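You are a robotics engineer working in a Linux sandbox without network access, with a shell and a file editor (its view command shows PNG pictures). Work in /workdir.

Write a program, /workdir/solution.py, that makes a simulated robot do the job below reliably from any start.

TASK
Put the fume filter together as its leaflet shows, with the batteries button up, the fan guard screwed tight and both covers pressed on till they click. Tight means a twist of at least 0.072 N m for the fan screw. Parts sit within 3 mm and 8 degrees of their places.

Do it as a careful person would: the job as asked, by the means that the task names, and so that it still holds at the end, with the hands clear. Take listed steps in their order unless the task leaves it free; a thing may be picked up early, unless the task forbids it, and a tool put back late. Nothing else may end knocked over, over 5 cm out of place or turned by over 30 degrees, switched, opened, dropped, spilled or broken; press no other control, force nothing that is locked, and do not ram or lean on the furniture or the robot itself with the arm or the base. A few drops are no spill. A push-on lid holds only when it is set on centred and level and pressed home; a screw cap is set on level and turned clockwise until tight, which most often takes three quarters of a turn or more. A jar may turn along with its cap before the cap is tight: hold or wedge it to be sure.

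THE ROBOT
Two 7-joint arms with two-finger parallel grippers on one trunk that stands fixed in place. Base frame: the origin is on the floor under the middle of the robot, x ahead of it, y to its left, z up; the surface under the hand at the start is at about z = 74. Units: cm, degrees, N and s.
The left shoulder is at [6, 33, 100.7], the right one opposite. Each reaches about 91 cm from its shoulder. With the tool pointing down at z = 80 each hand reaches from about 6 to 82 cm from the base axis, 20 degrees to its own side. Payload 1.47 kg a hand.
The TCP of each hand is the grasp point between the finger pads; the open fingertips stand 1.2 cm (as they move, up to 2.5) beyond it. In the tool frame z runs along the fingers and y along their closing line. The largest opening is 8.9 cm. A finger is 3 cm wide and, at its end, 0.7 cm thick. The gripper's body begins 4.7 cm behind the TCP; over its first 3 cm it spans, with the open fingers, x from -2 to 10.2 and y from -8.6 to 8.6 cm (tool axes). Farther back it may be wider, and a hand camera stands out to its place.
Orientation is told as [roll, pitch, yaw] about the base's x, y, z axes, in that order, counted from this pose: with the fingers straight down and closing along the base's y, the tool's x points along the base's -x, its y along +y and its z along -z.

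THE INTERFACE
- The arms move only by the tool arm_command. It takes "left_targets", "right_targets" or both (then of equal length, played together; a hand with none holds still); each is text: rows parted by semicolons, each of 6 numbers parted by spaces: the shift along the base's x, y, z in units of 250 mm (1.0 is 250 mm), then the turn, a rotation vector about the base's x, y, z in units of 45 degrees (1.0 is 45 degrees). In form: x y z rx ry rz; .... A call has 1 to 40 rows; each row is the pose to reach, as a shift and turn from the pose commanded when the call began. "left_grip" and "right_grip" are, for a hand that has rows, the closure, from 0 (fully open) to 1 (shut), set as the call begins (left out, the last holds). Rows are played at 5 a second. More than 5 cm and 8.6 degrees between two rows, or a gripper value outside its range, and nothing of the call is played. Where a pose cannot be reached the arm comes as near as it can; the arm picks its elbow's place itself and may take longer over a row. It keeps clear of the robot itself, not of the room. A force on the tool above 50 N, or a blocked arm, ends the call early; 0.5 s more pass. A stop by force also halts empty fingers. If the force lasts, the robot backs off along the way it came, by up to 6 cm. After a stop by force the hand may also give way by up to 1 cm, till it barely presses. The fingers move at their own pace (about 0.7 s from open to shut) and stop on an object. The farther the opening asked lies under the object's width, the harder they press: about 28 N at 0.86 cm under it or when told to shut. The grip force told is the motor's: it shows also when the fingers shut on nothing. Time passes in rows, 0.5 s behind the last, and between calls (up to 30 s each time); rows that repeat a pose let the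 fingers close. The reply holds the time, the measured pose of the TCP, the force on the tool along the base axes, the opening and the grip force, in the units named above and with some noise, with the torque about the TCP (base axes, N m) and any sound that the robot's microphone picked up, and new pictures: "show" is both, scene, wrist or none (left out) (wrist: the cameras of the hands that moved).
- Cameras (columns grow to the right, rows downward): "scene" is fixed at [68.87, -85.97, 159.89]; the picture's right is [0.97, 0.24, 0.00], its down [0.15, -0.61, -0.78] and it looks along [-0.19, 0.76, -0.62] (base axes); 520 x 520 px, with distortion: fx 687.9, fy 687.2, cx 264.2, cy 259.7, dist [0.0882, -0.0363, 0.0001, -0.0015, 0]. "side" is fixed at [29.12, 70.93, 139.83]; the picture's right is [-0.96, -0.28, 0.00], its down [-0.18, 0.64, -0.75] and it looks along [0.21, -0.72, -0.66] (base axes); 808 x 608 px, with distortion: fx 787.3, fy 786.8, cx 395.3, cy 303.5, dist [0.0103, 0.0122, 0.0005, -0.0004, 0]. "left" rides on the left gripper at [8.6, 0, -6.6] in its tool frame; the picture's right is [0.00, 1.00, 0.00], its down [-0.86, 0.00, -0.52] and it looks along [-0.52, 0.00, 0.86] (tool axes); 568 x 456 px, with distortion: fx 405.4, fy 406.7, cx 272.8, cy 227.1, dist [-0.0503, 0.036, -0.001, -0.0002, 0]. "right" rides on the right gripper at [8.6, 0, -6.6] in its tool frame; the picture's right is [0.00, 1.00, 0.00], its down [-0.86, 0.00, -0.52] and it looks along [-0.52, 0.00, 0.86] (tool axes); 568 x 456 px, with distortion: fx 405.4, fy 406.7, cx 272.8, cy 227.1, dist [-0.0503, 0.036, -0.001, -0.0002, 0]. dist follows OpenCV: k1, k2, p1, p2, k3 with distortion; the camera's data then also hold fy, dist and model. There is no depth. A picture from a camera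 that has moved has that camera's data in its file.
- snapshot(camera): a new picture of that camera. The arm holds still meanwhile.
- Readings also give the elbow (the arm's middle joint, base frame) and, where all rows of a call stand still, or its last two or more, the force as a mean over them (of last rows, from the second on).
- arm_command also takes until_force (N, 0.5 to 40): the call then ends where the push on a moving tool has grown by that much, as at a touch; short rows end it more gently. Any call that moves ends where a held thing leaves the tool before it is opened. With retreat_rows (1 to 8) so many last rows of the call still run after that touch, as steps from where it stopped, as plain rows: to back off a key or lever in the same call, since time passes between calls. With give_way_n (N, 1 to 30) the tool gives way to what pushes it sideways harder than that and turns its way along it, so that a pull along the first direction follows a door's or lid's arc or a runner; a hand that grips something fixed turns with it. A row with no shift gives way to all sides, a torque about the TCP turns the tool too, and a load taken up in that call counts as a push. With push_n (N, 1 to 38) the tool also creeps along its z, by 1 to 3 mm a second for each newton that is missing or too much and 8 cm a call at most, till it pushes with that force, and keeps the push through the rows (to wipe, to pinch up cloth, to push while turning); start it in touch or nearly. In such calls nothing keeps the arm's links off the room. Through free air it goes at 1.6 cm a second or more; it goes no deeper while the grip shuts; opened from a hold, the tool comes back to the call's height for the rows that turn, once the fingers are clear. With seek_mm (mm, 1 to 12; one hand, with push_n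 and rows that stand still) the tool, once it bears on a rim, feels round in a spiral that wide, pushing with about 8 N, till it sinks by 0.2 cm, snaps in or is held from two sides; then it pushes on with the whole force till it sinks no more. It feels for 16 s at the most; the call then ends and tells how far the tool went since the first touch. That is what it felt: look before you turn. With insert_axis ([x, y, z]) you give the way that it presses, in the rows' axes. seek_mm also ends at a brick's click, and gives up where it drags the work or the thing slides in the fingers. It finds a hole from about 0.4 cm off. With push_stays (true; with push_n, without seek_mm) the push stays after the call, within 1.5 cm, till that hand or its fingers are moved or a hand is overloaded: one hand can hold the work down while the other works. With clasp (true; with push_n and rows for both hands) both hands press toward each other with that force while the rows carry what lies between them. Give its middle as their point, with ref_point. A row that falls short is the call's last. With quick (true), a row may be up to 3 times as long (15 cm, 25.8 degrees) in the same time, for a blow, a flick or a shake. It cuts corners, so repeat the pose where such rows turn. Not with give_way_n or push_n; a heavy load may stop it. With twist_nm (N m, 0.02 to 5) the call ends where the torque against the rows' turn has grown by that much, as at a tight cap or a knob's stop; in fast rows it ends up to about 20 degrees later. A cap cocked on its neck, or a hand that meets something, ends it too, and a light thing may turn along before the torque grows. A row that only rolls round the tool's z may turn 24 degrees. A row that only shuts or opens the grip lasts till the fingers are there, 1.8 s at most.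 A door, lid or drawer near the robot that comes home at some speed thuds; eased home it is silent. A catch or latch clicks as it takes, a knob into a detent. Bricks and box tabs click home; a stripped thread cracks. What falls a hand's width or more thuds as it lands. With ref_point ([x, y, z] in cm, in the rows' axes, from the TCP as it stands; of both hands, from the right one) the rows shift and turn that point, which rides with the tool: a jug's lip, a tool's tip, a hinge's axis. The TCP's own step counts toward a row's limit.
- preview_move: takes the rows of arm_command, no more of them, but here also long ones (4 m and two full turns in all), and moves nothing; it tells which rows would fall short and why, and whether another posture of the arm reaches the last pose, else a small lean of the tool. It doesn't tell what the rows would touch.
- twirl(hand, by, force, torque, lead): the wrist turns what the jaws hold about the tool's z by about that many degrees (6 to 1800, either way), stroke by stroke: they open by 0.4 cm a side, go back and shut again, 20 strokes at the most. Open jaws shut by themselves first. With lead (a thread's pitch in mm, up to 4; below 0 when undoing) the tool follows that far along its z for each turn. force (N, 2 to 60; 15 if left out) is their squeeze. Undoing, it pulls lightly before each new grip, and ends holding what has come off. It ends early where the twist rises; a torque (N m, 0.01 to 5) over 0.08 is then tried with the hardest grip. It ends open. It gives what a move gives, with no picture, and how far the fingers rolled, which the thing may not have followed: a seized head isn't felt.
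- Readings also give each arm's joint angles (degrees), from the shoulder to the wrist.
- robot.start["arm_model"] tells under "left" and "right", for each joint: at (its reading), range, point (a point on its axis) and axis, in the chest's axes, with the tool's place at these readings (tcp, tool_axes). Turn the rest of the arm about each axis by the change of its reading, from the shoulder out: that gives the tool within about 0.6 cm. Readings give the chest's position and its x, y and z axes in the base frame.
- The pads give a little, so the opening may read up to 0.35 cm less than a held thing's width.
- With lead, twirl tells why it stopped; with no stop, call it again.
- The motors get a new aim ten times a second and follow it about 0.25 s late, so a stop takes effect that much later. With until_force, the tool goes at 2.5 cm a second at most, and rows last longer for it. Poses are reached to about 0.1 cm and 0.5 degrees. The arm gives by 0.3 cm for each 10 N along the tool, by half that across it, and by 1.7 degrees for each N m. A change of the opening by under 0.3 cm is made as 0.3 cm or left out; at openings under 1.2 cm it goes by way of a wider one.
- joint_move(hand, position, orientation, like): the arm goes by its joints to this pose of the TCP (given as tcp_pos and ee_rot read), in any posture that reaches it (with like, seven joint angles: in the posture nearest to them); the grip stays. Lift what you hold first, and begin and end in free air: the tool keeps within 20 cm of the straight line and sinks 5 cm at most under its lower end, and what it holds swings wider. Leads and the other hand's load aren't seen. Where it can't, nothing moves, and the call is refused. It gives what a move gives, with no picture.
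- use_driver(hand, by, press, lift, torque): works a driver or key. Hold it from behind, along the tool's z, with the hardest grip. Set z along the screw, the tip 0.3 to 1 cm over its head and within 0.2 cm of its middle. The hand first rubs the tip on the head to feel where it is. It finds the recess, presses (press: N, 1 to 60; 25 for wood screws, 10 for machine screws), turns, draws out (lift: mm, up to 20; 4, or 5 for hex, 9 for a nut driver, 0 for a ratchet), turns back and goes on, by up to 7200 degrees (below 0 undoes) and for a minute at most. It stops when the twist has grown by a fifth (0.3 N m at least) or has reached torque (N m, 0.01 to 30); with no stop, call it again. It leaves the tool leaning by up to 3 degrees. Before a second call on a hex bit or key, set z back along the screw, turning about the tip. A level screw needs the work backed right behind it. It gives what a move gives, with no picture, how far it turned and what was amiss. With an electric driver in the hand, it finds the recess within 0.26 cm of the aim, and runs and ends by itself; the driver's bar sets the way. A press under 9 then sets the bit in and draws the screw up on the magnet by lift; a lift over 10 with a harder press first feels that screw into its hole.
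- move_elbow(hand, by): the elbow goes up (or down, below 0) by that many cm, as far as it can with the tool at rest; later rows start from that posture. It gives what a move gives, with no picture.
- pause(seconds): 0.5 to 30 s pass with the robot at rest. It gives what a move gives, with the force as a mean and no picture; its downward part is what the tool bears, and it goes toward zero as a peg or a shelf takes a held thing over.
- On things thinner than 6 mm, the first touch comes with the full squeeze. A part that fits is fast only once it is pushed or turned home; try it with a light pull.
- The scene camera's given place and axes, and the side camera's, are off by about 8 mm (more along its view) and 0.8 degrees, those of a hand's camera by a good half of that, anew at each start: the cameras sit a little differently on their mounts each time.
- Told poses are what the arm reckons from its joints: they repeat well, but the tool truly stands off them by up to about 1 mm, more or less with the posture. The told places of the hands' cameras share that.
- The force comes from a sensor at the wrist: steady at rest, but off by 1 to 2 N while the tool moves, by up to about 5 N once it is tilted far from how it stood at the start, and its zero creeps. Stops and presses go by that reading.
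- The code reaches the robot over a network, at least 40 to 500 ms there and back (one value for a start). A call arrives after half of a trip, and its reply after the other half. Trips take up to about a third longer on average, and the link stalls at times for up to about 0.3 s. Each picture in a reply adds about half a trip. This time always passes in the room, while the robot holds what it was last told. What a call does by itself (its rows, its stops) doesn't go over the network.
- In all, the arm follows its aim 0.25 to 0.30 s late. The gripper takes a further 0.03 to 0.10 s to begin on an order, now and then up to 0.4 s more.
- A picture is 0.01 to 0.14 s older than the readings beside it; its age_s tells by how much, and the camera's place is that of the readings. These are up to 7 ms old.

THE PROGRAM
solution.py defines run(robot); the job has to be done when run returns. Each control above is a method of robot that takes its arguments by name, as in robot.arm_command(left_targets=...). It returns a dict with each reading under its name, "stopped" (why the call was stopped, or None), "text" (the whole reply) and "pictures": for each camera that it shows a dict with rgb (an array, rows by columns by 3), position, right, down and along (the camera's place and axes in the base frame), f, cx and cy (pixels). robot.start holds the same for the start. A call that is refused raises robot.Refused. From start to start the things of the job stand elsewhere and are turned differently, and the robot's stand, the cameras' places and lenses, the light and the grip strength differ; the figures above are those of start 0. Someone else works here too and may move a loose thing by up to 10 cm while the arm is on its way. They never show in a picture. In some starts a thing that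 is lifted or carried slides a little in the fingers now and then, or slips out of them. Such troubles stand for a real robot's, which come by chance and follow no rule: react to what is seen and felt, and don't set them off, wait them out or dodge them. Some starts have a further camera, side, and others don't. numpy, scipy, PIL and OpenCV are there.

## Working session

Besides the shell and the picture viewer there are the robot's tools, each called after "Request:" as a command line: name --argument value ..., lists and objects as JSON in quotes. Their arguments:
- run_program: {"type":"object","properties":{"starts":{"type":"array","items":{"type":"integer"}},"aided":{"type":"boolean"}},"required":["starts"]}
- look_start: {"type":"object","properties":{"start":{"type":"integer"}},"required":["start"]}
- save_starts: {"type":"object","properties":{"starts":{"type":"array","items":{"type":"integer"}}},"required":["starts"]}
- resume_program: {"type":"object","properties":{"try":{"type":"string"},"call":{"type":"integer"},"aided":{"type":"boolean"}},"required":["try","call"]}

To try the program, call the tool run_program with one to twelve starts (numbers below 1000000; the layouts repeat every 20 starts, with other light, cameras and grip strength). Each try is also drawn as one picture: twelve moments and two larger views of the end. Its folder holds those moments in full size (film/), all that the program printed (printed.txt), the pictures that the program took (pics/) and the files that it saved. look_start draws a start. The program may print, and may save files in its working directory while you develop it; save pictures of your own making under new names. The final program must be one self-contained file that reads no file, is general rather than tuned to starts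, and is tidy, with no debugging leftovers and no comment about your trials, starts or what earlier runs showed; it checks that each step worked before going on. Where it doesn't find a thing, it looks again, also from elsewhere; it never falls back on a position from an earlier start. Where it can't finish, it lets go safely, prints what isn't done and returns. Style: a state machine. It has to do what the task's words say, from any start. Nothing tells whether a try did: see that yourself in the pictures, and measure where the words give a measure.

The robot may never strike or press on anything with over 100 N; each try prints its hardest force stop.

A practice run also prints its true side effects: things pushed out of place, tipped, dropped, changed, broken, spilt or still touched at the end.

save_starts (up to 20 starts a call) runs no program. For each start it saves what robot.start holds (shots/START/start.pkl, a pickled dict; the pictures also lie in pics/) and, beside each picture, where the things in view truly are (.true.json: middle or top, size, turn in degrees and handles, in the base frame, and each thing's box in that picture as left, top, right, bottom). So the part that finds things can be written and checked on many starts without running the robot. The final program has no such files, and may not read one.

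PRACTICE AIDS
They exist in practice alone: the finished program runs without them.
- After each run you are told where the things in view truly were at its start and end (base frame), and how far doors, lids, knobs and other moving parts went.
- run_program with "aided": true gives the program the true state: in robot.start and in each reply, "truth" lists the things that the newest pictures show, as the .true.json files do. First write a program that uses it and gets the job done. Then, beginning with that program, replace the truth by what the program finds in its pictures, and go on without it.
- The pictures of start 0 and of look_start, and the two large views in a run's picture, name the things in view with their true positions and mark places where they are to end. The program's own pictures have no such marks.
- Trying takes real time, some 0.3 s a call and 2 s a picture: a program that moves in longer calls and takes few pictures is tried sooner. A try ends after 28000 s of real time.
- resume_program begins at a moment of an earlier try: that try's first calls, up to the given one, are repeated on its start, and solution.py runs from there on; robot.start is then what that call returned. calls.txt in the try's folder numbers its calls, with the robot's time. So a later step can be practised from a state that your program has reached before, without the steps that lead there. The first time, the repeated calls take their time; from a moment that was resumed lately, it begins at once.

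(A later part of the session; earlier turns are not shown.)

Request:
run_program --starts '[28,29,30,31,32,35,37,38]'

```text
start 28: the program ran to its end; ended at 754 s after 384 calls; force stops 0; side effects: none; picture: runs/032_start28/film.png
truly, at the start (base frame, cm): green battery middle [39.8, 13.4, 77.5], turned 3.0 degrees; green battery middle [60.2, 13.0, 77.5], turned -71.0 degrees; yellow dust filter middle [45.5, 24.0, 77.5], turned -90.0 degrees; carbon cartridge middle [32.3, 6.6, 77.5], turned -3.0 degrees; carbon cartridge middle [62.1, -3.5, 77.5], turned 162.0 degrees; filter fan middle [52.6, -16.5, 75.6], turned 88.0 degrees; fan guard middle [54.6, -36.4, 75.2], turned 54.0 degrees; fan screw middle [36.5, -17.3, 75.2], turned 81.0 degrees; fan screw middle [51.5, -24.8, 75.2], turned 46.0 degrees; green battery cover middle [45.5, 15.7, 76.1], turned 6.0 degrees; blue cartridge cover middle [34.6, -1.7, 76.1], turned 45.0 degrees; stubby screwdriver middle [42.0, -28.7, 79.7], turned 95.0 degrees; fume filter housing middle [51.5, -2.5, 76.9], turned -90.0 degrees; fume filter parts board middle [46.0, -2.5, 75.9], turned -90.0 degrees; folded teal t-shirt middle [47.6, 49.1, 76.9], turned -89.0 degrees; folded teal t-shirt middle [49.3, 49.6, 74.9], turned -91.0 degrees
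truly, at the end (base frame, cm): green battery middle [50.3, 5.0, 77.9], turned -59.0 degrees; green battery middle [52.7, 5.0, 77.9], turned -73.0 degrees; yellow dust filter middle [51.5, 2.0, 77.9], turned -90.0 degrees; carbon cartridge middle [51.5, -2.2, 77.9], turned -90.0 degrees; carbon cartridge middle [51.5, 0.1, 77.9], turned 90.0 degrees; filter fan middle [51.6, -7.9, 79.2], turned 90.0 degrees; fan guard middle [51.6, -7.9, 79.8], turned -90.0 degrees; fan screw middle [36.5, -17.3, 75.2], turned 81.0 degrees; fan screw middle [39.6, -8.5, 75.2], turned 98.0 degrees; green battery cover middle [45.5, 15.7, 76.1], turned 6.0 degrees; blue cartridge cover middle [34.6, -1.7, 76.1], turned 45.0 degrees; folded teal t-shirt middle [47.6, 49.1, 76.9], turned -89.0 degrees; stubby screwdriver middle [42.0, -28.7, 79.7], turned 95.0 degrees; folded teal t-shirt middle [49.3, 49.6, 74.9], turned -91.0 degrees
take, screw: it found no way there; nothing moved
take, screw: it found no way there; nothing moved
take, screw: it found no way there; nothing moved
take, screw: it found no way there; nothing moved
take, screw: it found no way there; nothing moved
Not done: screw, screw, screwdriver, blue cover, green cover, tightening a screw, tightening a screw

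start 29: the program ran to its end; ended at 1348 s after 560 calls; force stops 0; side effects: none; picture: runs/032_start29/film.png
truly, at the start (base frame, cm): green battery middle [41.9, 9.8, 77.5], turned -111.0 degrees; green battery middle [61.6, 27.0, 77.5], turned 136.0 degrees; yellow dust filter middle [45.5, 34.0, 77.5], turned -90.0 degrees; carbon cartridge middle [43.9, 27.1, 77.5], turned 38.0 degrees; carbon cartridge middle [33.8, 28.6, 77.5], turned 153.0 degrees; filter fan middle [32.2, -7.2, 75.6], turned 0.0 degrees; fan guard middle [54.0, -24.7, 75.3], turned -168.0 degrees; fan screw middle [46.5, -7.9, 75.2], turned -39.0 degrees; fan screw middle [34.3, -0.6, 75.2], turned 130.0 degrees; green battery cover middle [32.3, 36.2, 76.1], turned 55.0 degrees; blue cartridge cover middle [31.2, 12.7, 76.1], turned 150.0 degrees; stubby screwdriver middle [42.0, -18.7, 79.7], turned 95.0 degrees; fume filter housing middle [51.5, 7.5, 76.9], turned -90.0 degrees; fume filter parts board middle [46.0, 7.5, 75.9], turned -90.0 degrees; folded teal t-shirt middle [47.6, 59.1, 76.9], turned -89.0 degrees; folded teal t-shirt middle [49.3, 59.6, 74.9], turned -91.0 degrees
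truly, at the end (base frame, cm): green battery middle [52.7, 14.9, 77.9], turned -111.0 degrees; green battery middle [50.3, 14.9, 77.9], turned -81.0 degrees; yellow dust filter middle [51.4, 11.9, 77.9], turned -90.0 degrees; carbon cartridge middle [51.5, 10.0, 77.9], turned 90.0 degrees; carbon cartridge middle [51.5, 7.8, 77.9], turned 90.0 degrees; filter fan middle [51.5, 2.0, 79.2], turned -89.0 degrees; fan guard middle [51.5, 2.0, 79.8], turned -89.0 degrees; fan screw middle [48.8, 2.0, 79.7], turned 10.0 degrees; fan screw middle [54.2, 2.0, 79.5], turned -100.0 degrees; green battery cover middle [32.3, 36.3, 76.1], turned 55.0 degrees; blue cartridge cover middle [31.2, 12.8, 76.1], turned 150.0 degrees; folded teal t-shirt middle [47.6, 59.1, 76.9], turned -89.0 degrees; folded teal t-shirt middle [49.3, 59.6, 74.9], turned -91.0 degrees; stubby screwdriver middle [45.9, -33.1, 75.6], turned -132.0 degrees
take, battery: the part has left the fingers
check, screwdriver: the part is not seen in its seat
plan, screwdriver: there is no way to take the part
plan, screwdriver: there is no way to take the part
plan, screwdriver: there is no way to take the part
plan, screwdriver: there is no way to take the part
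plan, screwdriver: there is no way to take the part
Not done: screwdriver, blue cover, green cover, tightening a screw, tightening a screw

start 30: the program ran to its end; ended at 2313 s after 840 calls; force stops 1, the hardest at 50 N; side effects: none; picture: runs/032_start30/film.png
truly, at the start (base frame, cm): green battery middle [40.8, -13.7, 77.5], turned 9.0 degrees; green battery middle [37.5, -2.6, 77.5], turned -9.0 degrees; yellow dust filter middle [50.5, 19.0, 77.5], turned -90.0 degrees; carbon cartridge middle [37.5, 3.2, 77.5], turned -99.0 degrees; carbon cartridge middle [41.3, -6.6, 77.5], turned 160.0 degrees; filter fan middle [39.9, -21.0, 75.6], turned 28.0 degrees; fan guard middle [55.1, -40.4, 75.3], turned -16.0 degrees; fan screw middle [41.1, -27.0, 75.2], turned 148.0 degrees; fan screw middle [66.5, -21.1, 75.2], turned 52.0 degrees; green battery cover middle [45.6, 8.0, 76.1], turned -142.0 degrees; blue cartridge cover middle [56.7, 8.8, 76.1], turned -96.0 degrees; stubby screwdriver middle [47.0, -33.6, 79.7], turned 95.0 degrees; fume filter housing middle [56.5, -7.5, 76.9], turned -90.0 degrees; fume filter parts board middle [51.0, -7.5, 75.9], turned -90.0 degrees; folded teal t-shirt middle [52.6, 44.1, 76.9], turned -89.0 degrees; fume filter leaflet middle [79.7, -6.3, 87.3], turned -89.0 degrees
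truly, at the end (base frame, cm): green battery middle [57.5, -0.1, 77.9], turned -9.0 degrees; green battery middle [55.1, -0.1, 77.9], turned 53.0 degrees; yellow dust filter middle [56.3, -3.1, 77.9], turned -90.0 degrees; carbon cartridge middle [56.3, -5.0, 77.9], turned -90.0 degrees; carbon cartridge middle [56.3, -7.2, 77.9], turned 90.0 degrees; filter fan middle [54.4, -12.5, 79.7], turned -80.0 degrees; fan guard middle [57.5, -16.0, 79.7], turned -15.0 degrees; fan screw middle [40.5, -26.9, 75.2], turned 162.0 degrees; fan screw middle [58.9, -13.5, 81.0], turned -59.0 degrees; green battery cover middle [45.5, 8.0, 76.1], turned -142.0 degrees; blue cartridge cover middle [56.6, 8.8, 76.1], turned -96.0 degrees; stubby screwdriver middle [46.8, -33.6, 79.7], turned 95.0 degrees; folded teal t-shirt middle [52.6, 44.1, 76.9], turned -89.0 degrees; folded teal t-shirt middle [54.4, 44.6, 74.9], turned -91.0 degrees
check, screw: the part is not seen in its seat
survey, fan: the part is not found
survey, fan: the part is not found
survey, fan: the part is not found
survey, fan: the part is not found
Not done: fan, fan guard, screw, screw, screwdriver, blue cover, green cover, tightening a screw, tightening a screw

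start 31: the program ran to its end; ended at 731 s after 402 calls; force stops 0; side effects: none; picture: runs/032_start31/film.png
truly, at the start (base frame, cm): green battery middle [48.6, 16.1, 77.5], turned -5.0 degrees; green battery middle [51.5, 20.3, 77.5], turned 160.0 degrees; yellow dust filter middle [60.5, 34.0, 77.5], turned -90.0 degrees; carbon cartridge middle [69.2, 34.9, 77.5], turned 156.0 degrees; carbon cartridge middle [56.1, 13.9, 77.5], turned 121.0 degrees; filter fan middle [69.3, -12.1, 75.6], turned 91.0 degrees; fan guard middle [73.9, -24.4, 75.3], turned 164.0 degrees; fan screw middle [53.4, 25.6, 75.2], turned 126.0 degrees; fan screw middle [68.3, -7.2, 75.2], turned 3.0 degrees; green battery cover middle [51.4, 33.3, 76.1], turned 45.0 degrees; blue cartridge cover middle [56.9, 5.4, 76.1], turned 85.0 degrees; stubby screwdriver middle [57.0, -18.6, 79.7], turned 95.0 degrees; fume filter parts board middle [61.0, 7.5, 75.9], turned -90.0 degrees; fume filter housing middle [66.5, 7.5, 76.9], turned -90.0 degrees
truly, at the end (base frame, cm): green battery middle [65.3, 14.9, 77.9], turned 135.0 degrees; green battery middle [67.6, 14.9, 77.9], turned 168.0 degrees; yellow dust filter middle [66.5, 11.9, 77.9], turned -90.0 degrees; carbon cartridge middle [66.4, 7.8, 77.9], turned 90.0 degrees; carbon cartridge middle [66.4, 10.0, 77.9], turned 90.0 degrees; filter fan middle [66.4, 2.0, 79.2], turned 91.0 degrees; fan guard middle [66.5, 2.0, 79.8], turned 91.0 degrees; fan screw middle [69.1, 2.0, 79.7], turned -113.0 degrees; fan screw middle [63.7, 2.0, 79.7], turned -163.0 degrees; green battery cover middle [51.3, 33.3, 76.1], turned 45.0 degrees; blue cartridge cover middle [56.8, 5.4, 76.1], turned 85.0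 degrees
calibrate, battery: the housing is not seen clearly
calibrate, battery: the housing is not seen clearly
calibrate, battery: the housing is not seen
calibrate, battery: the housing is not seen clearly
calibrate, battery: the housing is not seen clearly
drive, screwdriver: the arm finds no way
drive, screwdriver: the arm finds no way
drive, screwdriver: the arm finds no way
drive, screwdriver: the arm finds no way
drive, screwdriver: the arm finds no way
drive, screwdriver: the arm finds no way
Not done: screwdriver, blue cover, green cover, tightening a screw, tightening a screw

start 32: the program ran to its end; ended at 1611 s after 704 calls; force stops 0; side effects: none; picture: runs/032_start32/film.png
truly, at the start (base frame, cm): green battery middle [45.9, 11.2, 77.5], turned 175.0 degrees; green battery middle [31.0, 8.1, 77.5], turned 109.0 degrees; yellow dust filter middle [45.5, 24.0, 77.5], turned -90.0 degrees; carbon cartridge middle [38.3, -8.8, 77.5], turned -176.0 degrees; carbon cartridge middle [41.7, 15.4, 77.5], turned 21.0 degrees; filter fan middle [59.7, -17.3, 75.6], turned -105.0 degrees; fan guard middle [60.5, -32.2, 75.3], turned 172.0 degrees; fan screw middle [63.1, -11.4, 74.8], turned -12.0 degrees; fan screw middle [31.5, -8.3, 75.2], turned -179.0 degrees; green battery cover middle [56.0, 19.6, 76.1], turned 30.0 degrees; blue cartridge cover middle [30.1, -2.0, 76.1], turned -124.0 degrees; stubby screwdriver middle [42.0, -28.7, 79.7], turned 95.0 degrees; fume filter housing middle [51.5, -2.5, 76.9], turned -90.0 degrees; fume filter parts board middle [46.0, -2.5, 75.9], turned -90.0 degrees; folded teal t-shirt middle [47.6, 49.1, 76.9], turned -89.0 degrees; fume filter leaflet middle [75.0, -2.5, 87.3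], turned -90.0 degrees
truly, at the end (base frame, cm): green battery middle [50.3, 4.9, 77.9], turned -122.0 degrees; green battery middle [52.7, 4.9, 77.9], turned 120.0 degrees; yellow dust filter middle [51.5, 1.9, 77.9], turned -90.0 degrees; carbon cartridge middle [51.5, -2.2, 77.9], turned -90.0 degrees; carbon cartridge middle [51.5, 0.0, 77.9], turned 90.0 degrees; filter fan middle [51.4, -8.1, 79.2], turned -89.0 degrees; fan guard middle [51.4, -8.1, 79.8], turned -89.0 degrees; fan screw middle [54.2, -8.0, 79.5], turned -140.0 degrees; fan screw middle [48.8, -8.0, 79.7], turned -178.0 degrees; green battery cover middle [56.0, 19.6, 76.1], turned 30.0 degrees; blue cartridge cover middle [30.1, -2.0, 76.1], turned -124.0 degrees; folded teal t-shirt middle [47.6, 49.1, 76.9], turned -89.0 degrees; folded teal t-shirt middle [49.3, 49.6, 74.9], turned -91.0 degrees; stubby screwdriver middle [42.8, -26.7, 79.1], turned -80.0 degrees
fit, fan guard: the part has left the fingers
check, screwdriver: the part is not seen in its seat
take, screwdriver: the part has left the fingers
check, screwdriver: the part is not seen in its seat
survey, screwdriver: the part is not found
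survey, screwdriver: the part is not found
survey, screwdriver: the part is not found
Not done: screwdriver, blue cover, green cover, tightening a screw, tightening a screw

start 35: the program ran to its end; ended at 1281 s after 571 calls; force stops 0; side effects: none; picture: runs/032_start35/film.png
truly, at the start (base frame, cm): green battery middle [51.6, -0.7, 77.5], turned 114.0 degrees; green battery middle [60.3, 14.2, 77.5], turned -177.0 degrees; yellow dust filter middle [55.5, 29.0, 77.5], turned -90.0 degrees; carbon cartridge middle [47.3, -6.6, 77.5], turned 118.0 degrees; carbon cartridge middle [42.4, 12.0, 77.5], turned -101.0 degrees; filter fan middle [52.2, 11.5, 75.6], turned 179.0 degrees; fan guard middle [59.6, -27.9, 75.3], turned -118.0 degrees; fan screw middle [69.0, 4.9, 75.2], turned 1.0 degrees; fan screw middle [73.8, 7.6, 74.7], turned 0.0 degrees; green battery cover middle [42.4, 19.1, 76.1], turned -133.0 degrees; blue cartridge cover middle [44.0, 4.7, 76.1], turned -157.0 degrees; stubby screwdriver middle [52.0, -23.6, 79.7], turned 95.0 degrees; fume filter parts board middle [56.0, 2.5, 75.9], turned -90.0 degrees; fume filter housing middle [61.5, 2.5, 76.9], turned -90.0 degrees
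truly, at the end (base frame, cm): green battery middle [62.8, 9.9, 77.9], turned 114.0 degrees; green battery middle [60.4, 9.9, 77.9], turned -81.0 degrees; yellow dust filter middle [61.6, 6.9, 77.9], turned -90.0 degrees; carbon cartridge middle [61.5, 2.8, 77.9], turned 90.0 degrees; carbon cartridge middle [61.6, 5.0, 77.9], turned -90.0 degrees; filter fan middle [61.5, -3.0, 79.2], turned 89.0 degrees; fan guard middle [61.7, -3.1, 80.1], turned -91.0 degrees; fan screw middle [49.6, -3.4, 75.2], turned 127.0 degrees; fan screw middle [73.8, 7.6, 74.7], turned 0.0 degrees; green battery cover middle [42.4, 19.1, 76.1], turned -133.0 degrees; blue cartridge cover middle [44.0, 4.7, 76.1], turned -157.0 degrees; folded teal t-shirt middle [57.6, 54.1, 76.9], turned -89.0 degrees; folded teal t-shirt middle [59.3, 54.6, 74.9], turned -91.0 degrees; stubby screwdriver middle [52.0, -23.6, 79.7], turned 95.0 degrees
fit, screw: the guard is not seen in its seat
survey, fan: the part is not found
survey, fan: the part is not found
survey, fan: the part is not found
survey, fan: the part is not found
Not done: fan, fan guard, screw, screw, screwdriver, blue cover, green cover, tightening a screw, tightening a screw

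start 37: the program ran to its end; ended at 2052 s after 924 calls; force stops 0; side effects: none; picture: runs/032_start37/film.png
truly, at the start (base frame, cm): green battery middle [31.0, 25.1, 77.5], turned -122.0 degrees; green battery middle [49.3, 15.0, 77.5], turned -31.0 degrees; yellow dust filter middle [45.5, 29.0, 77.5], turned -90.0 degrees; carbon cartridge middle [32.6, -7.2, 77.5], turned 16.0 degrees; carbon cartridge middle [30.4, -0.9, 77.5], turned 47.0 degrees; filter fan middle [41.4, -3.8, 75.6], turned -113.0 degrees; fan guard middle [55.3, -31.6, 75.1], turned 96.0 degrees; fan screw middle [60.2, -3.8, 75.2], turned 5.0 degrees; fan screw middle [37.3, 5.8, 75.2], turned -70.0 degrees; green battery cover middle [60.8, 25.6, 76.1], turned -169.0 degrees; blue cartridge cover middle [36.6, 14.9, 76.1], turned 46.0 degrees; stubby screwdriver middle [42.0, -23.7, 79.7], turned 95.0 degrees; fume filter housing middle [51.5, 2.5, 76.9], turned -90.0 degrees; fume filter parts board middle [46.0, 2.5, 75.9], turned -90.0 degrees; fume filter leaflet middle [76.2, 1.9, 87.3], turned -88.0 degrees; folded teal t-shirt middle [47.6, 54.1, 76.9], turned -89.0 degrees
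truly, at the end (base frame, cm): green battery middle [52.8, 8.9, 78.0], turned -123.0 degrees; green battery middle [50.4, 8.9, 78.0], turned -123.0 degrees; yellow dust filter middle [51.6, 5.9, 78.1], turned 90.0 degrees; carbon cartridge middle [51.6, 1.8, 78.3], turned 90.0 degrees; carbon cartridge middle [51.6, 4.0, 78.2], turned -90.0 degrees; filter fan middle [51.6, -3.9, 79.8], turned 90.0 degrees; fan guard middle [51.5, -3.9, 80.4], turned -90.0 degrees; fan screw middle [48.9, -4.0, 80.0], turned -173.0 degrees; fan screw middle [54.3, -3.9, 80.0], turned 0.0 degrees; green battery cover middle [60.9, 25.6, 76.1], turned -169.0 degrees; blue cartridge cover middle [51.6, 4.6, 80.9], turned 92.0 degrees; folded teal t-shirt middle [47.6, 54.1, 76.9], turned -89.0 degrees; folded teal t-shirt middle [49.3, 54.6, 74.9], turned -91.0 degrees; stubby screwdriver middle [41.9, -23.8, 79.7], turned 81.0 degrees
fit, battery: the part does not go in
fit, carbon cartridge: the part does not go in
fit, screwdriver: the part does not go in
fit, screwdriver: the part does not go in
fit, blue cover: the part does not go in
press, blue cover: the cover does not click
fit, blue cover: the part does not go in
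press, blue cover: the cover does not click
fit, blue cover: the part does not go in
Not done: blue cover, green cover

start 38: the program ran to its end; ended at 1311 s after 578 calls; force stops 0; side effects: none; picture: runs/032_start38/film.png
truly, at the start (base frame, cm): green battery middle [66.9, 29.1, 77.5], turned 73.0 degrees; green battery middle [54.9, 10.8, 77.5], turned -140.0 degrees; yellow dust filter middle [55.5, 29.0, 77.5], turned -90.0 degrees; carbon cartridge middle [76.0, 28.0, 74.8], turned 160.0 degrees; carbon cartridge middle [44.2, -3.0, 77.5], turned -11.0 degrees; filter fan middle [50.0, -7.7, 75.6], turned 13.0 degrees; fan guard middle [70.2, -27.7, 75.3], turned 117.0 degrees; fan screw middle [45.2, 8.7, 75.2], turned 111.0 degrees; fan screw middle [45.0, -17.7, 75.2], turned 101.0 degrees; green battery cover middle [51.3, 6.1, 76.1], turned -83.0 degrees; blue cartridge cover middle [48.0, 19.2, 76.1], turned -95.0 degrees; stubby screwdriver middle [52.0, -23.6, 79.7], turned 95.0 degrees; fume filter parts board middle [56.0, 2.5, 75.9], turned -90.0 degrees; fume filter housing middle [61.5, 2.5, 76.9], turned -90.0 degrees
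truly, at the end (base frame, cm): green battery middle [62.8, 9.9, 77.9], turned 77.0 degrees; green battery middle [60.3, 10.0, 77.9], turned -139.0 degrees; yellow dust filter middle [61.5, 6.9, 77.9], turned -90.0 degrees; carbon cartridge middle [42.3, 2.9, 79.9], turned -153.0 degrees; carbon cartridge middle [61.5, 5.1, 77.9], turned -90.0 degrees; filter fan middle [50.0, -7.7, 75.6], turned 13.0 degrees; fan guard middle [70.2, -27.7, 75.3], turned 117.0 degrees; fan screw middle [45.3, 8.7, 75.2], turned 111.0 degrees; fan screw middle [45.0, -17.7, 75.2], turned 101.0 degrees; green battery cover middle [43.8, 4.1, 76.1], turned -82.0 degrees; blue cartridge cover middle [48.0, 19.2, 76.1], turned -95.0 degrees; folded teal t-shirt middle [57.6, 54.1, 76.9], turned -89.0 degrees; folded teal t-shirt middle [59.3, 54.6, 74.9], turned -91.0 degrees; stubby screwdriver middle [52.0, -23.7, 79.7], turned 95.0 degrees
fit, battery: the part does not go in
survey, carbon cartridge: the part is not found
survey, carbon cartridge: the part is not found
survey, carbon cartridge: the part is not found
survey, carbon cartridge: the part is not found
survey, carbon cartridge: the part is not found
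Not done: carbon cartridge, fan, fan guard, screw, screw, screwdriver, blue cover, green cover, tightening a screw, tightening a screw
```

```bash
cd /workdir; ls runs | tail -9; echo "=== 28"; grep -v "^  #" runs/032_start28/log.txt | tail -32 | cut -c1-200 | head -22; grep -B4 -A1 REFUSED runs/032_start28/log.txt | head -14 | cut -c1-220; echo "=== 31";  grep -v "^  #" runs/032_start31/log.txt | head -30 | cut -c1-200; grep -v "^  #" runs/032_start31/log.txt | sed -n '/plan screwdriver/,$p' | head -12 | cut -c1-200
```

```text
031_start27
032_start28
032_start29
032_start30
032_start31
032_start32
032_start35
032_start37
032_start38
=== 28
== TAKE @326 screw setbacks=0.5 cpu=62 wall=803
TROUBLE it found no way there; nothing moved
== RECOVER @330 screw setbacks=1.5 cpu=63 wall=812
== LOCATE @331 screw setbacks=1.5 cpu=63 wall=813
inspect screw (array([  5.97, -12.06,  -3.22,  42.8 ,  75.87, -47.64]), np.float64(0.74))
== PLAN @340 screw setbacks=1.5 cpu=64 wall=831
plan screw left FIT tilt 28 w 0.9 2.7 cost 1.43 [  5.97 -12.06  -3.22  42.8   75.87 -47.64] [  5.5   2.7   2.3  -0.   -0.  -60. ]
== TAKE @340 screw setbacks=1.5 cpu=64 wall=832
TROUBLE it found no way there; nothing moved
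== RECOVER @343 screw setbacks=2.5 cpu=64 wall=835
== LOCATE @344 screw setbacks=2.5 cpu=64 wall=836
inspect screw (array([  5.97, -12.05,  -3.22,  42.44,  76.01, -47.24]), np.float64(0.75))
== PLAN @353 screw setbacks=2.5 cpu=66 wall=854
plan screw left FIT tilt 28 w 0.9 2.7 cost 1.43 [  5.97 -12.05  -3.22  42.44  76.01 -47.24] [  5.5   2.7   2.3  -0.   -0.  -60. ]
== TAKE @353 screw setbacks=2.5 cpu=66 wall=855
TROUBLE it found no way there; nothing moved
== RECOVER @356 screw setbacks=3.5 cpu=66 wall=858
== LOCATE @357 screw setbacks=3.5 cpu=66 wall=860
inspect screw (array([  5.95, -12.06,  -3.22,  42.8 ,  75.87, -47.64]), np.float64(0.76))
== PLAN @366 screw setbacks=3.5 cpu=68 wall=879
plan screw left FIT tilt 28 w 0.9 2.7 cost 1.43 [  5.95 -12.06  -3.22  42.8   75.87 -47.64] [  5.5   2.7   2.3  -0.   -0.  -60. ]
== TAKE @366 screw setbacks=3.5 cpu=68 wall=880
== TAKE @326 screw setbacks=0.5 cpu=62 wall=803
  #327 t=632.4 r joint_mov n=1 {} p=[27.95, -50.01, 105.03] r=[0.1, -0.1, -60.1] f=[0.8, -0.5, 0.3] w=1.81 j=[-35, -40, -2, 138, -1, 82, -156]  
  #328 t=634.4 l arm_comma n=1 {'grip': 0.696} p=[27.95, 49.85, 104.94] r=[-0.1, -0.1, 60.2] f=[-0.5, 0.1, 0.0] w=2.56 j=[-35, -40, -2, 138, -1, 82, -156]  
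  #329 t=638.8 l joint_mov n=1 {} p=[30.57, 19.58, 94.95] r=[-18.5, -22.9, 142.9] f=[-0.6, 0.2, -0.8] w=2.56 j=[41, -17, 2, 137, -16, 84, 6]  
  #330 REFUSED joint_move it found no way there; nothing moved
TROUBLE it found no way there; nothing moved
--
plan screw left FIT tilt 28 w 0.9 2.7 cost 1.43 [  5.97 -12.06  -3.22  42.8   75.87 -47.64] [  5.5   2.7   2.3  -0.   -0.  -60. ]
== TAKE @340 screw setbacks=1.5 cpu=64 wall=832
  #341 t=662.0 l arm_comma n=1 {'grip': 0.696} p=[39.11, -8.49, 85.56] r=[0.0, 9.9, 179.9] f=[-0.3, 0.0, 0.0] w=2.75 j=[55, 16, -1, 118, -12, 41, 62]  
  #342 t=663.9 l joint_mov n=1 {} p=[36.12, -10.52, 84.91] r=[-14.9, 25.5, -169.5] f=[-0.5, -0.3, -0.1] w=2.75 j=[65, 26, 1, 104, -32, 64, 98]  
  #343 REFUSED joint_move it found no way there; nothing moved
TROUBLE it found no way there; nothing moved
--
=== 31
== CALIBRATE @0 battery setbacks=0 cpu=1 wall=0
TROUBLE the housing is not seen clearly
== RECOVER @12 battery setbacks=1 cpu=2 wall=20
== CALIBRATE @12 battery setbacks=1 cpu=2 wall=20
TROUBLE the housing is not seen clearly
== RECOVER @24 battery setbacks=2 cpu=4 wall=40
== CALIBRATE @24 battery setbacks=2 cpu=4 wall=40
TROUBLE the housing is not seen
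== RECOVER @30 battery setbacks=3 cpu=4 wall=50
== CALIBRATE @30 battery setbacks=3 cpu=4 wall=50
TROUBLE the housing is not seen clearly
== RECOVER @42 battery setbacks=4 cpu=5 wall=68
== CALIBRATE @42 battery setbacks=4 cpu=5 wall=68
TROUBLE the housing is not seen clearly
== RECOVER @54 battery setbacks=5 cpu=7 wall=87
== CALIBRATE @54 battery setbacks=5 cpu=7 wall=87
== SURVEY @82 battery setbacks=0 cpu=11 wall=138
driver [26.52 -9.56  1.16  0.69  0.06  9.29] 0.5278075783541046
found fan [  19.61    2.75   -2.88    0.16   -0.06 -179.34] 0.82
found blue cover [  2.08  -9.6   -2.42  -0.16   0.05 174.42] 0.82
found green cover [-25.81 -15.05  -2.45  -0.14  -0.   134.57] 0.8
found fan guard [  31.91    7.36   -3.12    0.06   -0.11 -105.86] 0.79
found battery [-12.83 -14.96  -1.04  -0.11  -0.05  89.17] 0.67
found battery [ -8.63 -17.87  -1.03  -0.11  -0.05  84.86] 0.64
found carbon cartridge [  -6.44  -10.38   -1.01    0.11   -0.09 -149.67] 0.79
found carbon cartridge [ -27.42    2.74   -1.06    0.08   -0.11 -114.29] 0.72
found yellow filter [ -26.51   -5.96   -1.05    0.16   -0.06 -179.98] 0.69
found screw [  14.76    1.82   -3.21  107.63   22.64 -119.34] 0.83
inspect screw (array([  14.78,    1.77,   -3.21,  106.47,   24.34, -118.05]), np.float64(0.86))
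found screw [-18.41 -12.87  -3.26  22.78  81.65 -25.32] 0.73
plan screwdriver right DRIVE tilt 0 w 3.3 5.1 cost 4.47 [26.52 -9.56  1.16  0.69  0.06  9.29] [26.5  -9.5   1.15  0.    0.    9.29]
== TAKE @388 screwdriver setbacks=0 cpu=44 wall=935
sight [-0.35  0.18  0.11 -0.47  0.77  0.36] 0.51
sight [ 0.04  0.01  0.04  0.44  0.5  -1.56] 0.53
at take [ 0.01 -0.04 -0.01  0.21  0.02  0.04]
== DRIVE @396 screwdriver setbacks=0 cpu=44 wall=953
TROUBLE the arm finds no way
== RECOVER @396 screwdriver setbacks=1 cpu=44 wall=953
== DRIVE @397 screwdriver setbacks=1 cpu=44 wall=955
TROUBLE the arm finds no way
== RECOVER @397 screwdriver setbacks=2 cpu=44 wall=955
== DRIVE @397 screwdriver setbacks=2 cpu=44 wall=955
```

```bash
cd /workdir && for s in 29 32; do echo "=== $s"; grep -v "^  #" runs/032_start$s/log.txt | sed -n '/plan screwdriver/,$p' | grep -v "^found\|^== RECOVER" | head -62 | cut -c1-230; done
```

```text
=== 29
plan screwdriver left DRIVE tilt 0 w 3.3 5.1 cost 0.33 [26.54 -9.54  1.15  0.4   0.56 10.38] [26.5  -9.5   1.15  0.    0.   10.38]
== TAKE @413 screwdriver setbacks=0 cpu=50 wall=973
sight [-0.3   0.1   0.18 -0.31  0.46 -1.33] 0.63
sight [ 0.02 -0.01 -0.05  0.5   0.11  0.16] 0.51
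at take [-0.    0.02  0.05  0.01  0.34  0.17]
== DRIVE @424 screwdriver setbacks=0 cpu=50 wall=991
hold screwdriver [-0.02 -0.02  0.    0.09 -0.02 -0.31] 0.37 0.48 232
housing [ 0.01 -0.02 -0.    0.   -0.   -0.62] 0.89 433
guard [-0.01 -0.   -0.02 -0.03 -0.01 -0.02] 0.95 337
hole 0.91
 tip [5.21 2.24 2.51]
opped: the bit has found no recess tip [5.3  1.25 1.41]
hold screwdriver [ 0.01  0.09 -0.82  0.1  -1.35  5.67] 0.15 0.37 212
housing [-0.15  0.05 -0.   -0.    0.    0.05] 0.81 382
guard [-0.02  0.01 -0.03 -0.02  0.01 -0.02] 0.94 337
hole 1.03
opped: it turns freely and follows no thread tip [ 4.04 -3.56  2.83]
hold screwdriver [-0.04  0.01 -0.   -0.04 -0.07 -2.19] 0.39 0.43 210
housing [-0.04 -0.07  0.   -0.   -0.   -0.  ] 0.88 418
guard [-0.   -0.   -0.01 -0.05 -0.    0.02] 0.94 328
hole 0.94
ped: the bit has found no recess tip [4.53 3.49 2.27]
hold screwdriver [0.04 0.   0.   0.02 0.05 2.31] 0.35 0.45 214
housing [ 0.06  0.12 -0.   -0.    0.    0.15] 0.74 424
guard [-0.01  0.01 -0.03 -0.01 -0.03 -0.05] 0.91 328
hole 0.97
opped: the bit has left its recess tip [ 4.07 -4.38  2.06]
== FIT @465 screwdriver setbacks=0 cpu=55 wall=1693
hold screwdriver [ 0.02  0.   -0.   -0.07 -0.06 -0.13] 0.14 0.28 214
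aimed [ 0.06 -0.01  3.26 -0.16  0.15 -0.19]
lowered [ 0.05  0.03  2.82  0.01 -0.43  0.23]
sought [ 0.49  0.29 -0.32 -0.45 -0.26  2.92] 
lowered [ 0.49  0.29 -0.32 -0.45 -0.26  2.92]
== CHECK @478 screwdriver setbacks=0 cpu=55 wall=1787
housing [0. 0. 0. 0. 0. 0.] 0.0 0
seated? [ 26.52  -9.64   1.14   1.77  -1.66 103.84] 0.14
TROUBLE the part is not seen in its seat
== LOCATE @480 screwdriver setbacks=1 cpu=56 wall=1790
housing [ 0.08 -0.07  0.   -0.    0.    0.1 ] 0.62 304
seated? [26.22 -9.46  1.13 -0.41 -3.59  7.78] 0.11
inspect screwdriver (array([ 40.56,  -5.98,  -3.18, -34.15, -76.91, -31.28]), np.float64(0.62))
inspect screwdriver (array([ 40.65,  -5.98,  -3.14, -97.18,  39.61, 106.09]), np.float64(0.56))
== PLAN @515 screwdriver setbacks=1 cpu=141 wall=1961
TROUBLE there is no way to take the part
== LOCATE @516 screwdriver setbacks=2 cpu=141 wall=1979
inspect screwdriver (array([ 40.66,  -5.93,  -3.21, -36.55, -76.59, -27.41]), np.float64(0.5))
== PLAN @526 screwdriver setbacks=2 cpu=181 wall=2044
TROUBLE there is no way to take the part
== LOCATE @527 screwdriver setbacks=3 cpu=181 wall=2061
inspect screwdriver (array([ 40.65,  -5.94,  -3.24, -34.93, -77.56, -29.17]), np.float64(0.48))
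== PLAN @537 screwdriver setbacks=3 cpu=229 wall=2123
TROUBLE there is no way to take the part
== LOCATE @538 screwdriver setbacks=4 cpu=229 wall=2141
inspect screwdriver (array([ 40.62,  -6.  ,  -3.21, -96.53,  40.05, 107.45]), np.float64(0.48))
== PLAN @548 screwdriver setbacks=4 cpu=271 wall=2196
TROUBLE there is no way to take the part
== LOCATE @549 screwdriver setbacks=5 cpu=271 wall=2216
inspect screwdriver (array([ 40.66,  -5.95,  -3.21, -96.73,  42.83, 110.69]), np.float64(0.49))
== PLAN @559 screwdriver setbacks=5 cpu=320 wall=2294
TROUBLE there is no way to take the part
== FINISH @559 screwdriver setbacks=6 cpu=320 wall=2294
END cpu=321
=== 32
plan screwdriver right DRIVE tilt 0 w 3.3 5.1 cost 0.23 [26.51 -9.51  1.16 -0.09  0.24 12.  ] [26.5  -9.5   1.15  0.    0.   12.  ]
== TAKE @371 screwdriver setbacks=0 cpu=58 wall=881
sight [-0.39  0.28  0.17 -1.32 -0.03 -3.27] 0.55
sight [ 0.02  0.04 -0.04  0.06 -0.02  0.48] 0.49
at take [-0.02  0.03  0.02  0.06 -0.46 -0.02]
== DRIVE @381 screwdriver setbacks=0 cpu=58 wall=897
hold screwdriver [-0.05 -0.    0.01  0.   -0.17 -0.95] 0.56 0.53 214
housing [ 0.04  0.03 -0.   -0.   -0.   -0.56] 0.74 532
guard [ 0.01 -0.01 -0.02 -0.02  0.18  0.3 ] 0.94 337
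hole 1.33
opped: the bit has left its recess tip [5.85 1.99 1.92]
hold screwdriver [-0.13  0.01 -0.   -0.1   0.09  1.04] 0.3 0.37 206
hold screwdriver [ 0.01 -0.01 -0.61 -0.02  6.75  0.51] 0.16 0.39 182
hold screwdriver [ 0.01  0.   -0.   -0.03  0.07  0.5 ] 0.36 0.46 182
== FIT @403 screwdriver setbacks=0 cpu=60 wall=1092
hold screwdriver [ 0.03 -0.   -0.   -0.06  0.19  0.29] 0.34 0.47 182
aimed [-0.06  0.04  3.12 -0.38  0.01 -0.09]
lowered [-0.05  0.07  2.7  -0.38  0.01 -0.09]
sought [ 0.09 -0.63 -0.3  -0.66  0.35 -0.35]  (right hand): it sank and bears again, or is held from two sides; the commanded pose is now the measured one
lowered [ 0.09 -0.63 -0.3  -0.66  0.35 -0.35]
== CHECK @417 screwdriver setbacks=0 cpu=60 wall=1131
housing [0. 0. 0. 0. 0. 0.] 0.0 0
seated? [26.1  -9.67  1.13 -0.12 -5.17 44.75] 0.08
TROUBLE the part is not seen in its seat
== LOCATE @419 screwdriver setbacks=1 cpu=61 wall=1134
housing [-0.05 -0.14 -0.    0.    0.    0.04] 0.84 109
seated? [26.29 -9.56  1.14  0.63 -2.78  1.94] 0.12
inspect screwdriver (array([ 15.41, -15.48,  -2.28, -83.33, -51.83, -93.98]), np.float64(0.53))
inspect screwdriver (array([  15.35,  -15.47,   -2.27,  -80.96,  -58.27, -100.53]), np.float64(0.51))
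== PLAN @447 screwdriver setbacks=1 cpu=148 wall=1340
plan screwdriver right SET_DOWN tilt 90 w 3.3 5.1 cost 6.06 [  15.35  -15.47   -2.27  -80.96  -58.27 -100.53] [-12.   -15.    -2.14 -45.7  -79.16 -47.33]
== TAKE @447 screwdriver setbacks=1 cpu=156 wall=1349
sight [ 0.01 -0.05  0.03 -0.3  -0.23  0.62] 0.57
sight [ 0.11 -0.05  0.07 -1.09 -0.15  0.33] 0.56
at take [ 0.04 -0.05 -0.04  0.23  0.21 -0.15]
TROUBLE the part has left the fingers
== LOCATE @457 screwdriver setbacks=2 cpu=156 wall=1383
inspect screwdriver (array([ 15.84, -15.59,  -2.26, -75.11, -61.3 , -92.54]), np.float64(0.51))
== PLAN @467 screwdriver setbacks=2 cpu=203 wall=1469
plan screwdriver right FIT tilt 60 w 3.3 4.2 cost 5.58 [ 15.84 -15.59  -2.26 -75.11 -61.3  -92.54] [26.5  -9.5   1.15  0.    0.    0.  ]
== TAKE @467 screwdriver setbacks=2 cpu=203 wall=1469
sight [ 0.26 -0.11  0.08 -1.87 -0.78  0.85] 0.61
sight [ 0.01 -0.03  0.01 -0.55  1.33  0.03] 0.44
at take [-0.01 -0.02  0.01  0.26  0.33  0.12]
== FIT @475 screwdriver setbacks=2 cpu=203 wall=1505
hold screwdriver [-0.   -0.02  0.19 -0.02  7.4  -0.24] 0.38 0.8 110
aimed [-0.1  -0.02  3.22 -0.    0.12 -0.05]
lowered [-0.09 -0.03  3.14  0.1   0.18 -0.07]
sought [-0.06  1.53  1.99 -5.2   0.37 -0.52] n row 1 (right hand): it sank and bears again, or is held from two sides; the commanded pose is now the measured one
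lowered [-0.06  1.53  1.99 -5.1   0.37 -0.62]
hold screwdriver [ 0.09 -0.03  0.01 -0.04 -0.02  0.93] 0.55 0.67 122
aimed [ 0.06 -0.01  3.21 -0.01 -0.31 -0.16]
lowered [ 0.07 -0.07  3.01 -0.01 -0.31 -0.16]
sought [ 0.08  2.8   0.21 -8.52  0.41 -0.75] 
lowered [ 0.02  2.93 -0.19 -8.22  0.63 -0.82]
== CHECK @504 screwdriver setbacks=2 cpu=204 wall=1613
housing [-0.03 -0.05  0.    0.    0.    0.16] 0.82 246
seated? [26.48 -9.76  1.14  3.32 -0.25  7.35] 0.24
TROUBLE the part is not seen in its seat
== LOCATE @506 screwdriver setbacks=3 cpu=204 wall=1616
housing [ 0.01  0.04 -0.   -0.   -0.   -0.  ] 0.83 109
seated? [26.52 -9.71  1.14  1.76 -2.19 92.05] 0.16
```

```bash
cd /workdir && for f in runs/02[2-9]*/log.txt runs/03*/log.txt; do if grep -q "plan screwdriver" $f; then echo "== $f"; grep -v "^  #" $f | sed -n '/plan screwdriver/,$p' | sed '/== FIT/q' | grep "^sight\|^hold\|tip \[\|^at take" | cut -c1-130 | head -9; fi; done
```

```text
== runs/022_start9/log.txt
sight [-0.02  0.09  0.18 -0.23  0.17 -5.71] 0.48
sight [ 0.02 -0.   -0.09 -0.2   0.02 -0.87] 0.43
at take [-0.03  0.02 -0.01  0.03  0.05 -0.33]
hold screwdriver [-0.01 -0.   -0.    0.05  0.09 -0.01] 0.58 0.58 103
 tip [5.52 2.45 2.62]
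opped: the twist has grown tip [5.6  2.62 2.01]
hold screwdriver [-0.02  0.01  0.   -0.01 -0.04 -0.01] 0.5 0.54 103
 tip [ 5.66 -2.85  2.64]
opped: the twist has grown tip [ 5.65 -2.82  2.  ]
== runs/023_start24/log.txt
sight [-0.02 -0.06  0.05  0.31  0.52  4.25] 0.66
sight [-0.06 -0.01  0.06 -0.27 -0.23  2.88] 0.61
at take [-0.05  0.04 -0.02  0.12  0.38  0.01]
hold screwdriver [ 0.02 -0.01  0.01  0.05 -0.07 -0.03] 0.54 0.57 198
ped: the twist has grown tip [5.58 2.74 1.46]
hold screwdriver [ 0.03 -0.01  0.   -0.08  0.09 -0.04] 0.52 0.49 198
opped: it turns freely and follows no thread tip [ 5.57 -2.26  3.56]
== runs/024_start21/log.txt
sight [ 0.15  0.06 -0.08  0.95 -1.04  6.5 ] 0.39
sight [-0.03  0.    0.13 -0.88  0.17  4.26] 0.3
sight [ 0.05  0.05  0.1  -0.05  0.13  1.67] 0.53
sight [ 0.05 -0.01  0.08  0.07  0.78  0.3 ] 0.57
at take [ 0.06  0.03 -0.08  0.    0.24  0.  ]
hold screwdriver [ 0.06 -0.    0.    0.09  0.01 -0.01] 0.65 0.67 192
 tip [5.55 2.51 2.59]
opped: the twist has grown tip [5.78 2.92 1.97]
hold screwdriver [-0.07 -0.   -0.   -0.08  0.02 -0.  ] 0.51 0.63 192
== runs/024_start25/log.txt
sight [-0.02  0.04  0.18 -0.78  0.41 -0.72] 0.59
sight [ 0.03  0.05 -0.03 -0.12 -0.08 -0.15] 0.51
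at take [-0.02  0.03 -0.09 -0.32 -0.13 -0.02]
hold screwdriver [ 0.01 -0.02 -0.02  0.25  0.08 -0.03] 0.62 0.66 220
 tip [5.5  2.48 2.7 ]
stopped: the twist has grown tip [5.56 2.57 1.99]
hold screwdriver [-0.01  0.01 -0.01  0.05 -0.13 -0.02] 0.61 0.66 220
 tip [ 5.57 -2.97  2.58]
opped: the twist has grown tip [ 5.6  -2.68  1.99]
== runs/024_start53/log.txt
sight [-0.27  0.22  0.18 -0.82  0.32  0.12] 0.58
sight [ 0.01  0.01 -0.04 -0.17 -0.13  0.17] 0.47
at take [ 0.02  0.03 -0.09  0.22  0.11 -0.09]
hold screwdriver [-0.08  0.02  0.03 -0.12  0.17 -0.  ] 0.58 0.61 248
 tip [5.42 2.22 2.7 ]
opped: the twist has grown tip [5.37 2.6  1.79]
hold screwdriver [-0.15  0.   -0.17 -0.06 -0.8  -0.01] 0.24 0.59 246
 tip [ 5.52 -2.78  2.5 ]
stopped: the twist has grown tip [ 5.58 -2.6   1.94]
== runs/031_start23/log.txt
sight [-0.22  0.    0.02 -0.13  0.63  2.57] 0.34
sight [ 0.02  0.09 -0.    1.   -0.89  3.17] 0.26
at take [ 0.02  0.03 -0.03  0.14 -0.05 -0.08]
hold screwdriver [-0.01 -0.   -0.   -0.06 -0.25  0.  ] 0.33 0.34 252
 tip [5.66 2.6  2.41]
opped: the twist has grown tip [5.22 3.1  1.83]
hold screwdriver [ 0.    0.02  0.   -0.15 -0.31 -0.01] 0.22 0.33 252
hold screwdriver [ 0.02  0.03  0.   -0.15 -0.15 -0.01] 0.22 0.32 252
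== runs/031_start27/log.txt
sight [-0.18  0.22  0.19 -0.97  0.54 -3.55] 0.62
sight [-0.    0.01 -0.01 -0.1  -0.04  0.27] 0.53
at take [ 0.    0.03 -0.   -0.2  -0.15  0.1 ]
hold screwdriver [ 0.   -0.01  0.   -0.04 -0.04  0.02] 0.56 0.56 232
 tip [5.5  2.61 2.59]
stopped: the twist has grown tip [5.52 2.8  2.  ]
hold screwdriver [-0.21  0.01  0.01  0.01 -0.07 -0.  ] 0.55 0.54 226
 tip [ 5.52 -2.73  2.45]
stopped: the twist has grown tip [ 5.5  -2.52  1.89]
== runs/032_start29/log.txt
sight [-0.3   0.1   0.18 -0.31  0.46 -1.33] 0.63
sight [ 0.02 -0.01 -0.05  0.5   0.11  0.16] 0.51
at take [-0.    0.02  0.05  0.01  0.34  0.17]
hold screwdriver [-0.02 -0.02  0.    0.09 -0.02 -0.31] 0.37 0.48 232
 tip [5.21 2.24 2.51]
opped: the bit has found no recess tip [5.3  1.25 1.41]
hold screwdriver [ 0.01  0.09 -0.82  0.1  -1.35  5.67] 0.15 0.37 212
opped: it turns freely and follows no thread tip [ 4.04 -3.56  2.83]
hold screwdriver [-0.04  0.01 -0.   -0.04 -0.07 -2.19] 0.39 0.43 210
== runs/032_start31/log.txt
sight [-0.35  0.18  0.11 -0.47  0.77  0.36] 0.51
sight [ 0.04  0.01  0.04  0.44  0.5  -1.56] 0.53
at take [ 0.01 -0.04 -0.01  0.21  0.02  0.04]
== runs/032_start32/log.txt
sight [-0.39  0.28  0.17 -1.32 -0.03 -3.27] 0.55
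sight [ 0.02  0.04 -0.04  0.06 -0.02  0.48] 0.49
at take [-0.02  0.03  0.02  0.06 -0.46 -0.02]
hold screwdriver [-0.05 -0.    0.01  0.   -0.17 -0.95] 0.56 0.53 214
opped: the bit has left its recess tip [5.85 1.99 1.92]
hold screwdriver [-0.13  0.01 -0.   -0.1   0.09  1.04] 0.3 0.37 206
hold screwdriver [ 0.01 -0.01 -0.61 -0.02  6.75  0.51] 0.16 0.39 182
hold screwdriver [ 0.01  0.   -0.   -0.03  0.07  0.5 ] 0.36 0.46 182
== runs/032_start37/log.txt
sight [-0.23  0.05 -0.14 -1.4   1.83 -1.19] 0.5
sight [ 0.11  0.03 -0.06  0.73 -0.62 -3.69] 0.41
at take [-0.05 -0.09 -0.12  0.07  0.26  0.03]
hold screwdriver [ 0.   -0.02 -0.66  0.06 -1.87 -0.07] 0.22 0.54 211
 tip [5.62 2.84 2.86]
topped: the twist has grown tip [5.66 2.84 2.24]
hold screwdriver [-0.07 -0.02  0.01 -0.18 -0.46  0.52] 0.41 0.51 212
 tip [ 5.66 -2.83  2.92]
stopped: the twist has grown tip [ 5.24 -2.52  2.22]
```

```bash
cd /workdir && for s in 29 32; do sed -n '/== DRIVE/,/== FIT/p' runs/032_start$s/log.txt | grep "use_drive\|hold\|grip" | head -12 | cut -c1-330; done; grep -n "use_driver" runs/032_start32/calls.txt | head -3 | cut -c1-400;  python3 tmp/ov.py 150 1.4 032_start29:424-470:hold 032_start32:381-410:hold | tail -3
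```

```text
hold screwdriver [-0.02 -0.02  0.    0.09 -0.02 -0.31] 0.37 0.48 232
  #432 t=775.3 l use_drive n=1 {'by': 3600, 'press': 10, 'lift': 4, 'torque': 0.11} p=[53.74, 2.33, 88.69] r=[-0.7, 2.1, -7.9] f=[0.1, 0.4, 0.3] w=3.36 j=[9, 26, 27, 98, -12, 60, -148]  {'turned': 431.0}
  #433 t=811.9 l use_drive n=1 {'by': 3600, 'press': 10, 'lift': 4, 'torque': 0.11} p=[53.01, 2.35, 87.58] r=[-0.4, 4.8, 32.0] f=[-0.1, 0.3, 1.2] w=3.33 j=[5, 27, 31, 100, -11, 58, -109] s found no recess {'turned': 503.0}
hold screwdriver [ 0.01  0.09 -0.82  0.1  -1.35  5.67] 0.15 0.37 212
  #443 t=881.7 l use_drive n=1 {'by': 3600, 'press': 10, 'lift': 4, 'torque': 0.11} p=[48.74, 2.99, 88.13] r=[0.1, 11.0, -32.0] f=[-0.3, 0.8, -0.4] w=3.33 j=[5, 27, 36, 99, -15, 70, -166] reely and follows no thread {'turned': 473.0}
hold screwdriver [-0.04  0.01 -0.   -0.04 -0.07 -2.19] 0.39 0.43 210
  #453 t=955.6 l use_drive n=1 {'by': 3600, 'press': 10, 'lift': 4, 'torque': 0.11} p=[54.31, 3.06, 87.61] r=[-0.3, 9.6, -178.9] f=[-0.1, -0.2, 1.3] w=3.33 j=[38, 19, -5, 110, -6, 43, 39] s found no recess 
hold screwdriver [0.04 0.   0.   0.02 0.05 2.31] 0.35 0.45 214
  #463 t=1007.7 l use_drive n=1 {'by': 3600, 'press': 10, 'lift': 4, 'torque': 0.11} p=[47.94, 3.33, 87.38] r=[0.2, 9.4, -2.8] f=[0.1, 0.6, 1.5] w=3.33 j=[13, 22, 23, 106, -4, 63, -146] s left its recess {'turned': 131.0}
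hold screwdriver [-0.05 -0.    0.01  0.   -0.17 -0.95] 0.56 0.53 214
  #389 t=688.3 r use_drive n=1 {'by': 3600, 'press': 10, 'lift': 4, 'torque': 0.11} p=[53.6, -8.33, 88.28] r=[0.2, 0.8, 66.9] f=[-0.7, 0.0, -0.2] w=3.31 j=[38, 18, -12, 108, 4, 55, 138] s left its recess {'turned': 969.0}
hold screwdriver [-0.13  0.01 -0.   -0.1   0.09  1.04] 0.3 0.37 206
hold screwdriver [ 0.01 -0.01 -0.61 -0.02  6.75  0.51] 0.16 0.39 182
hold screwdriver [ 0.01  0.   -0.   -0.03  0.07  0.5 ] 0.36 0.46 182
389:389 688.3 s use_driver
```

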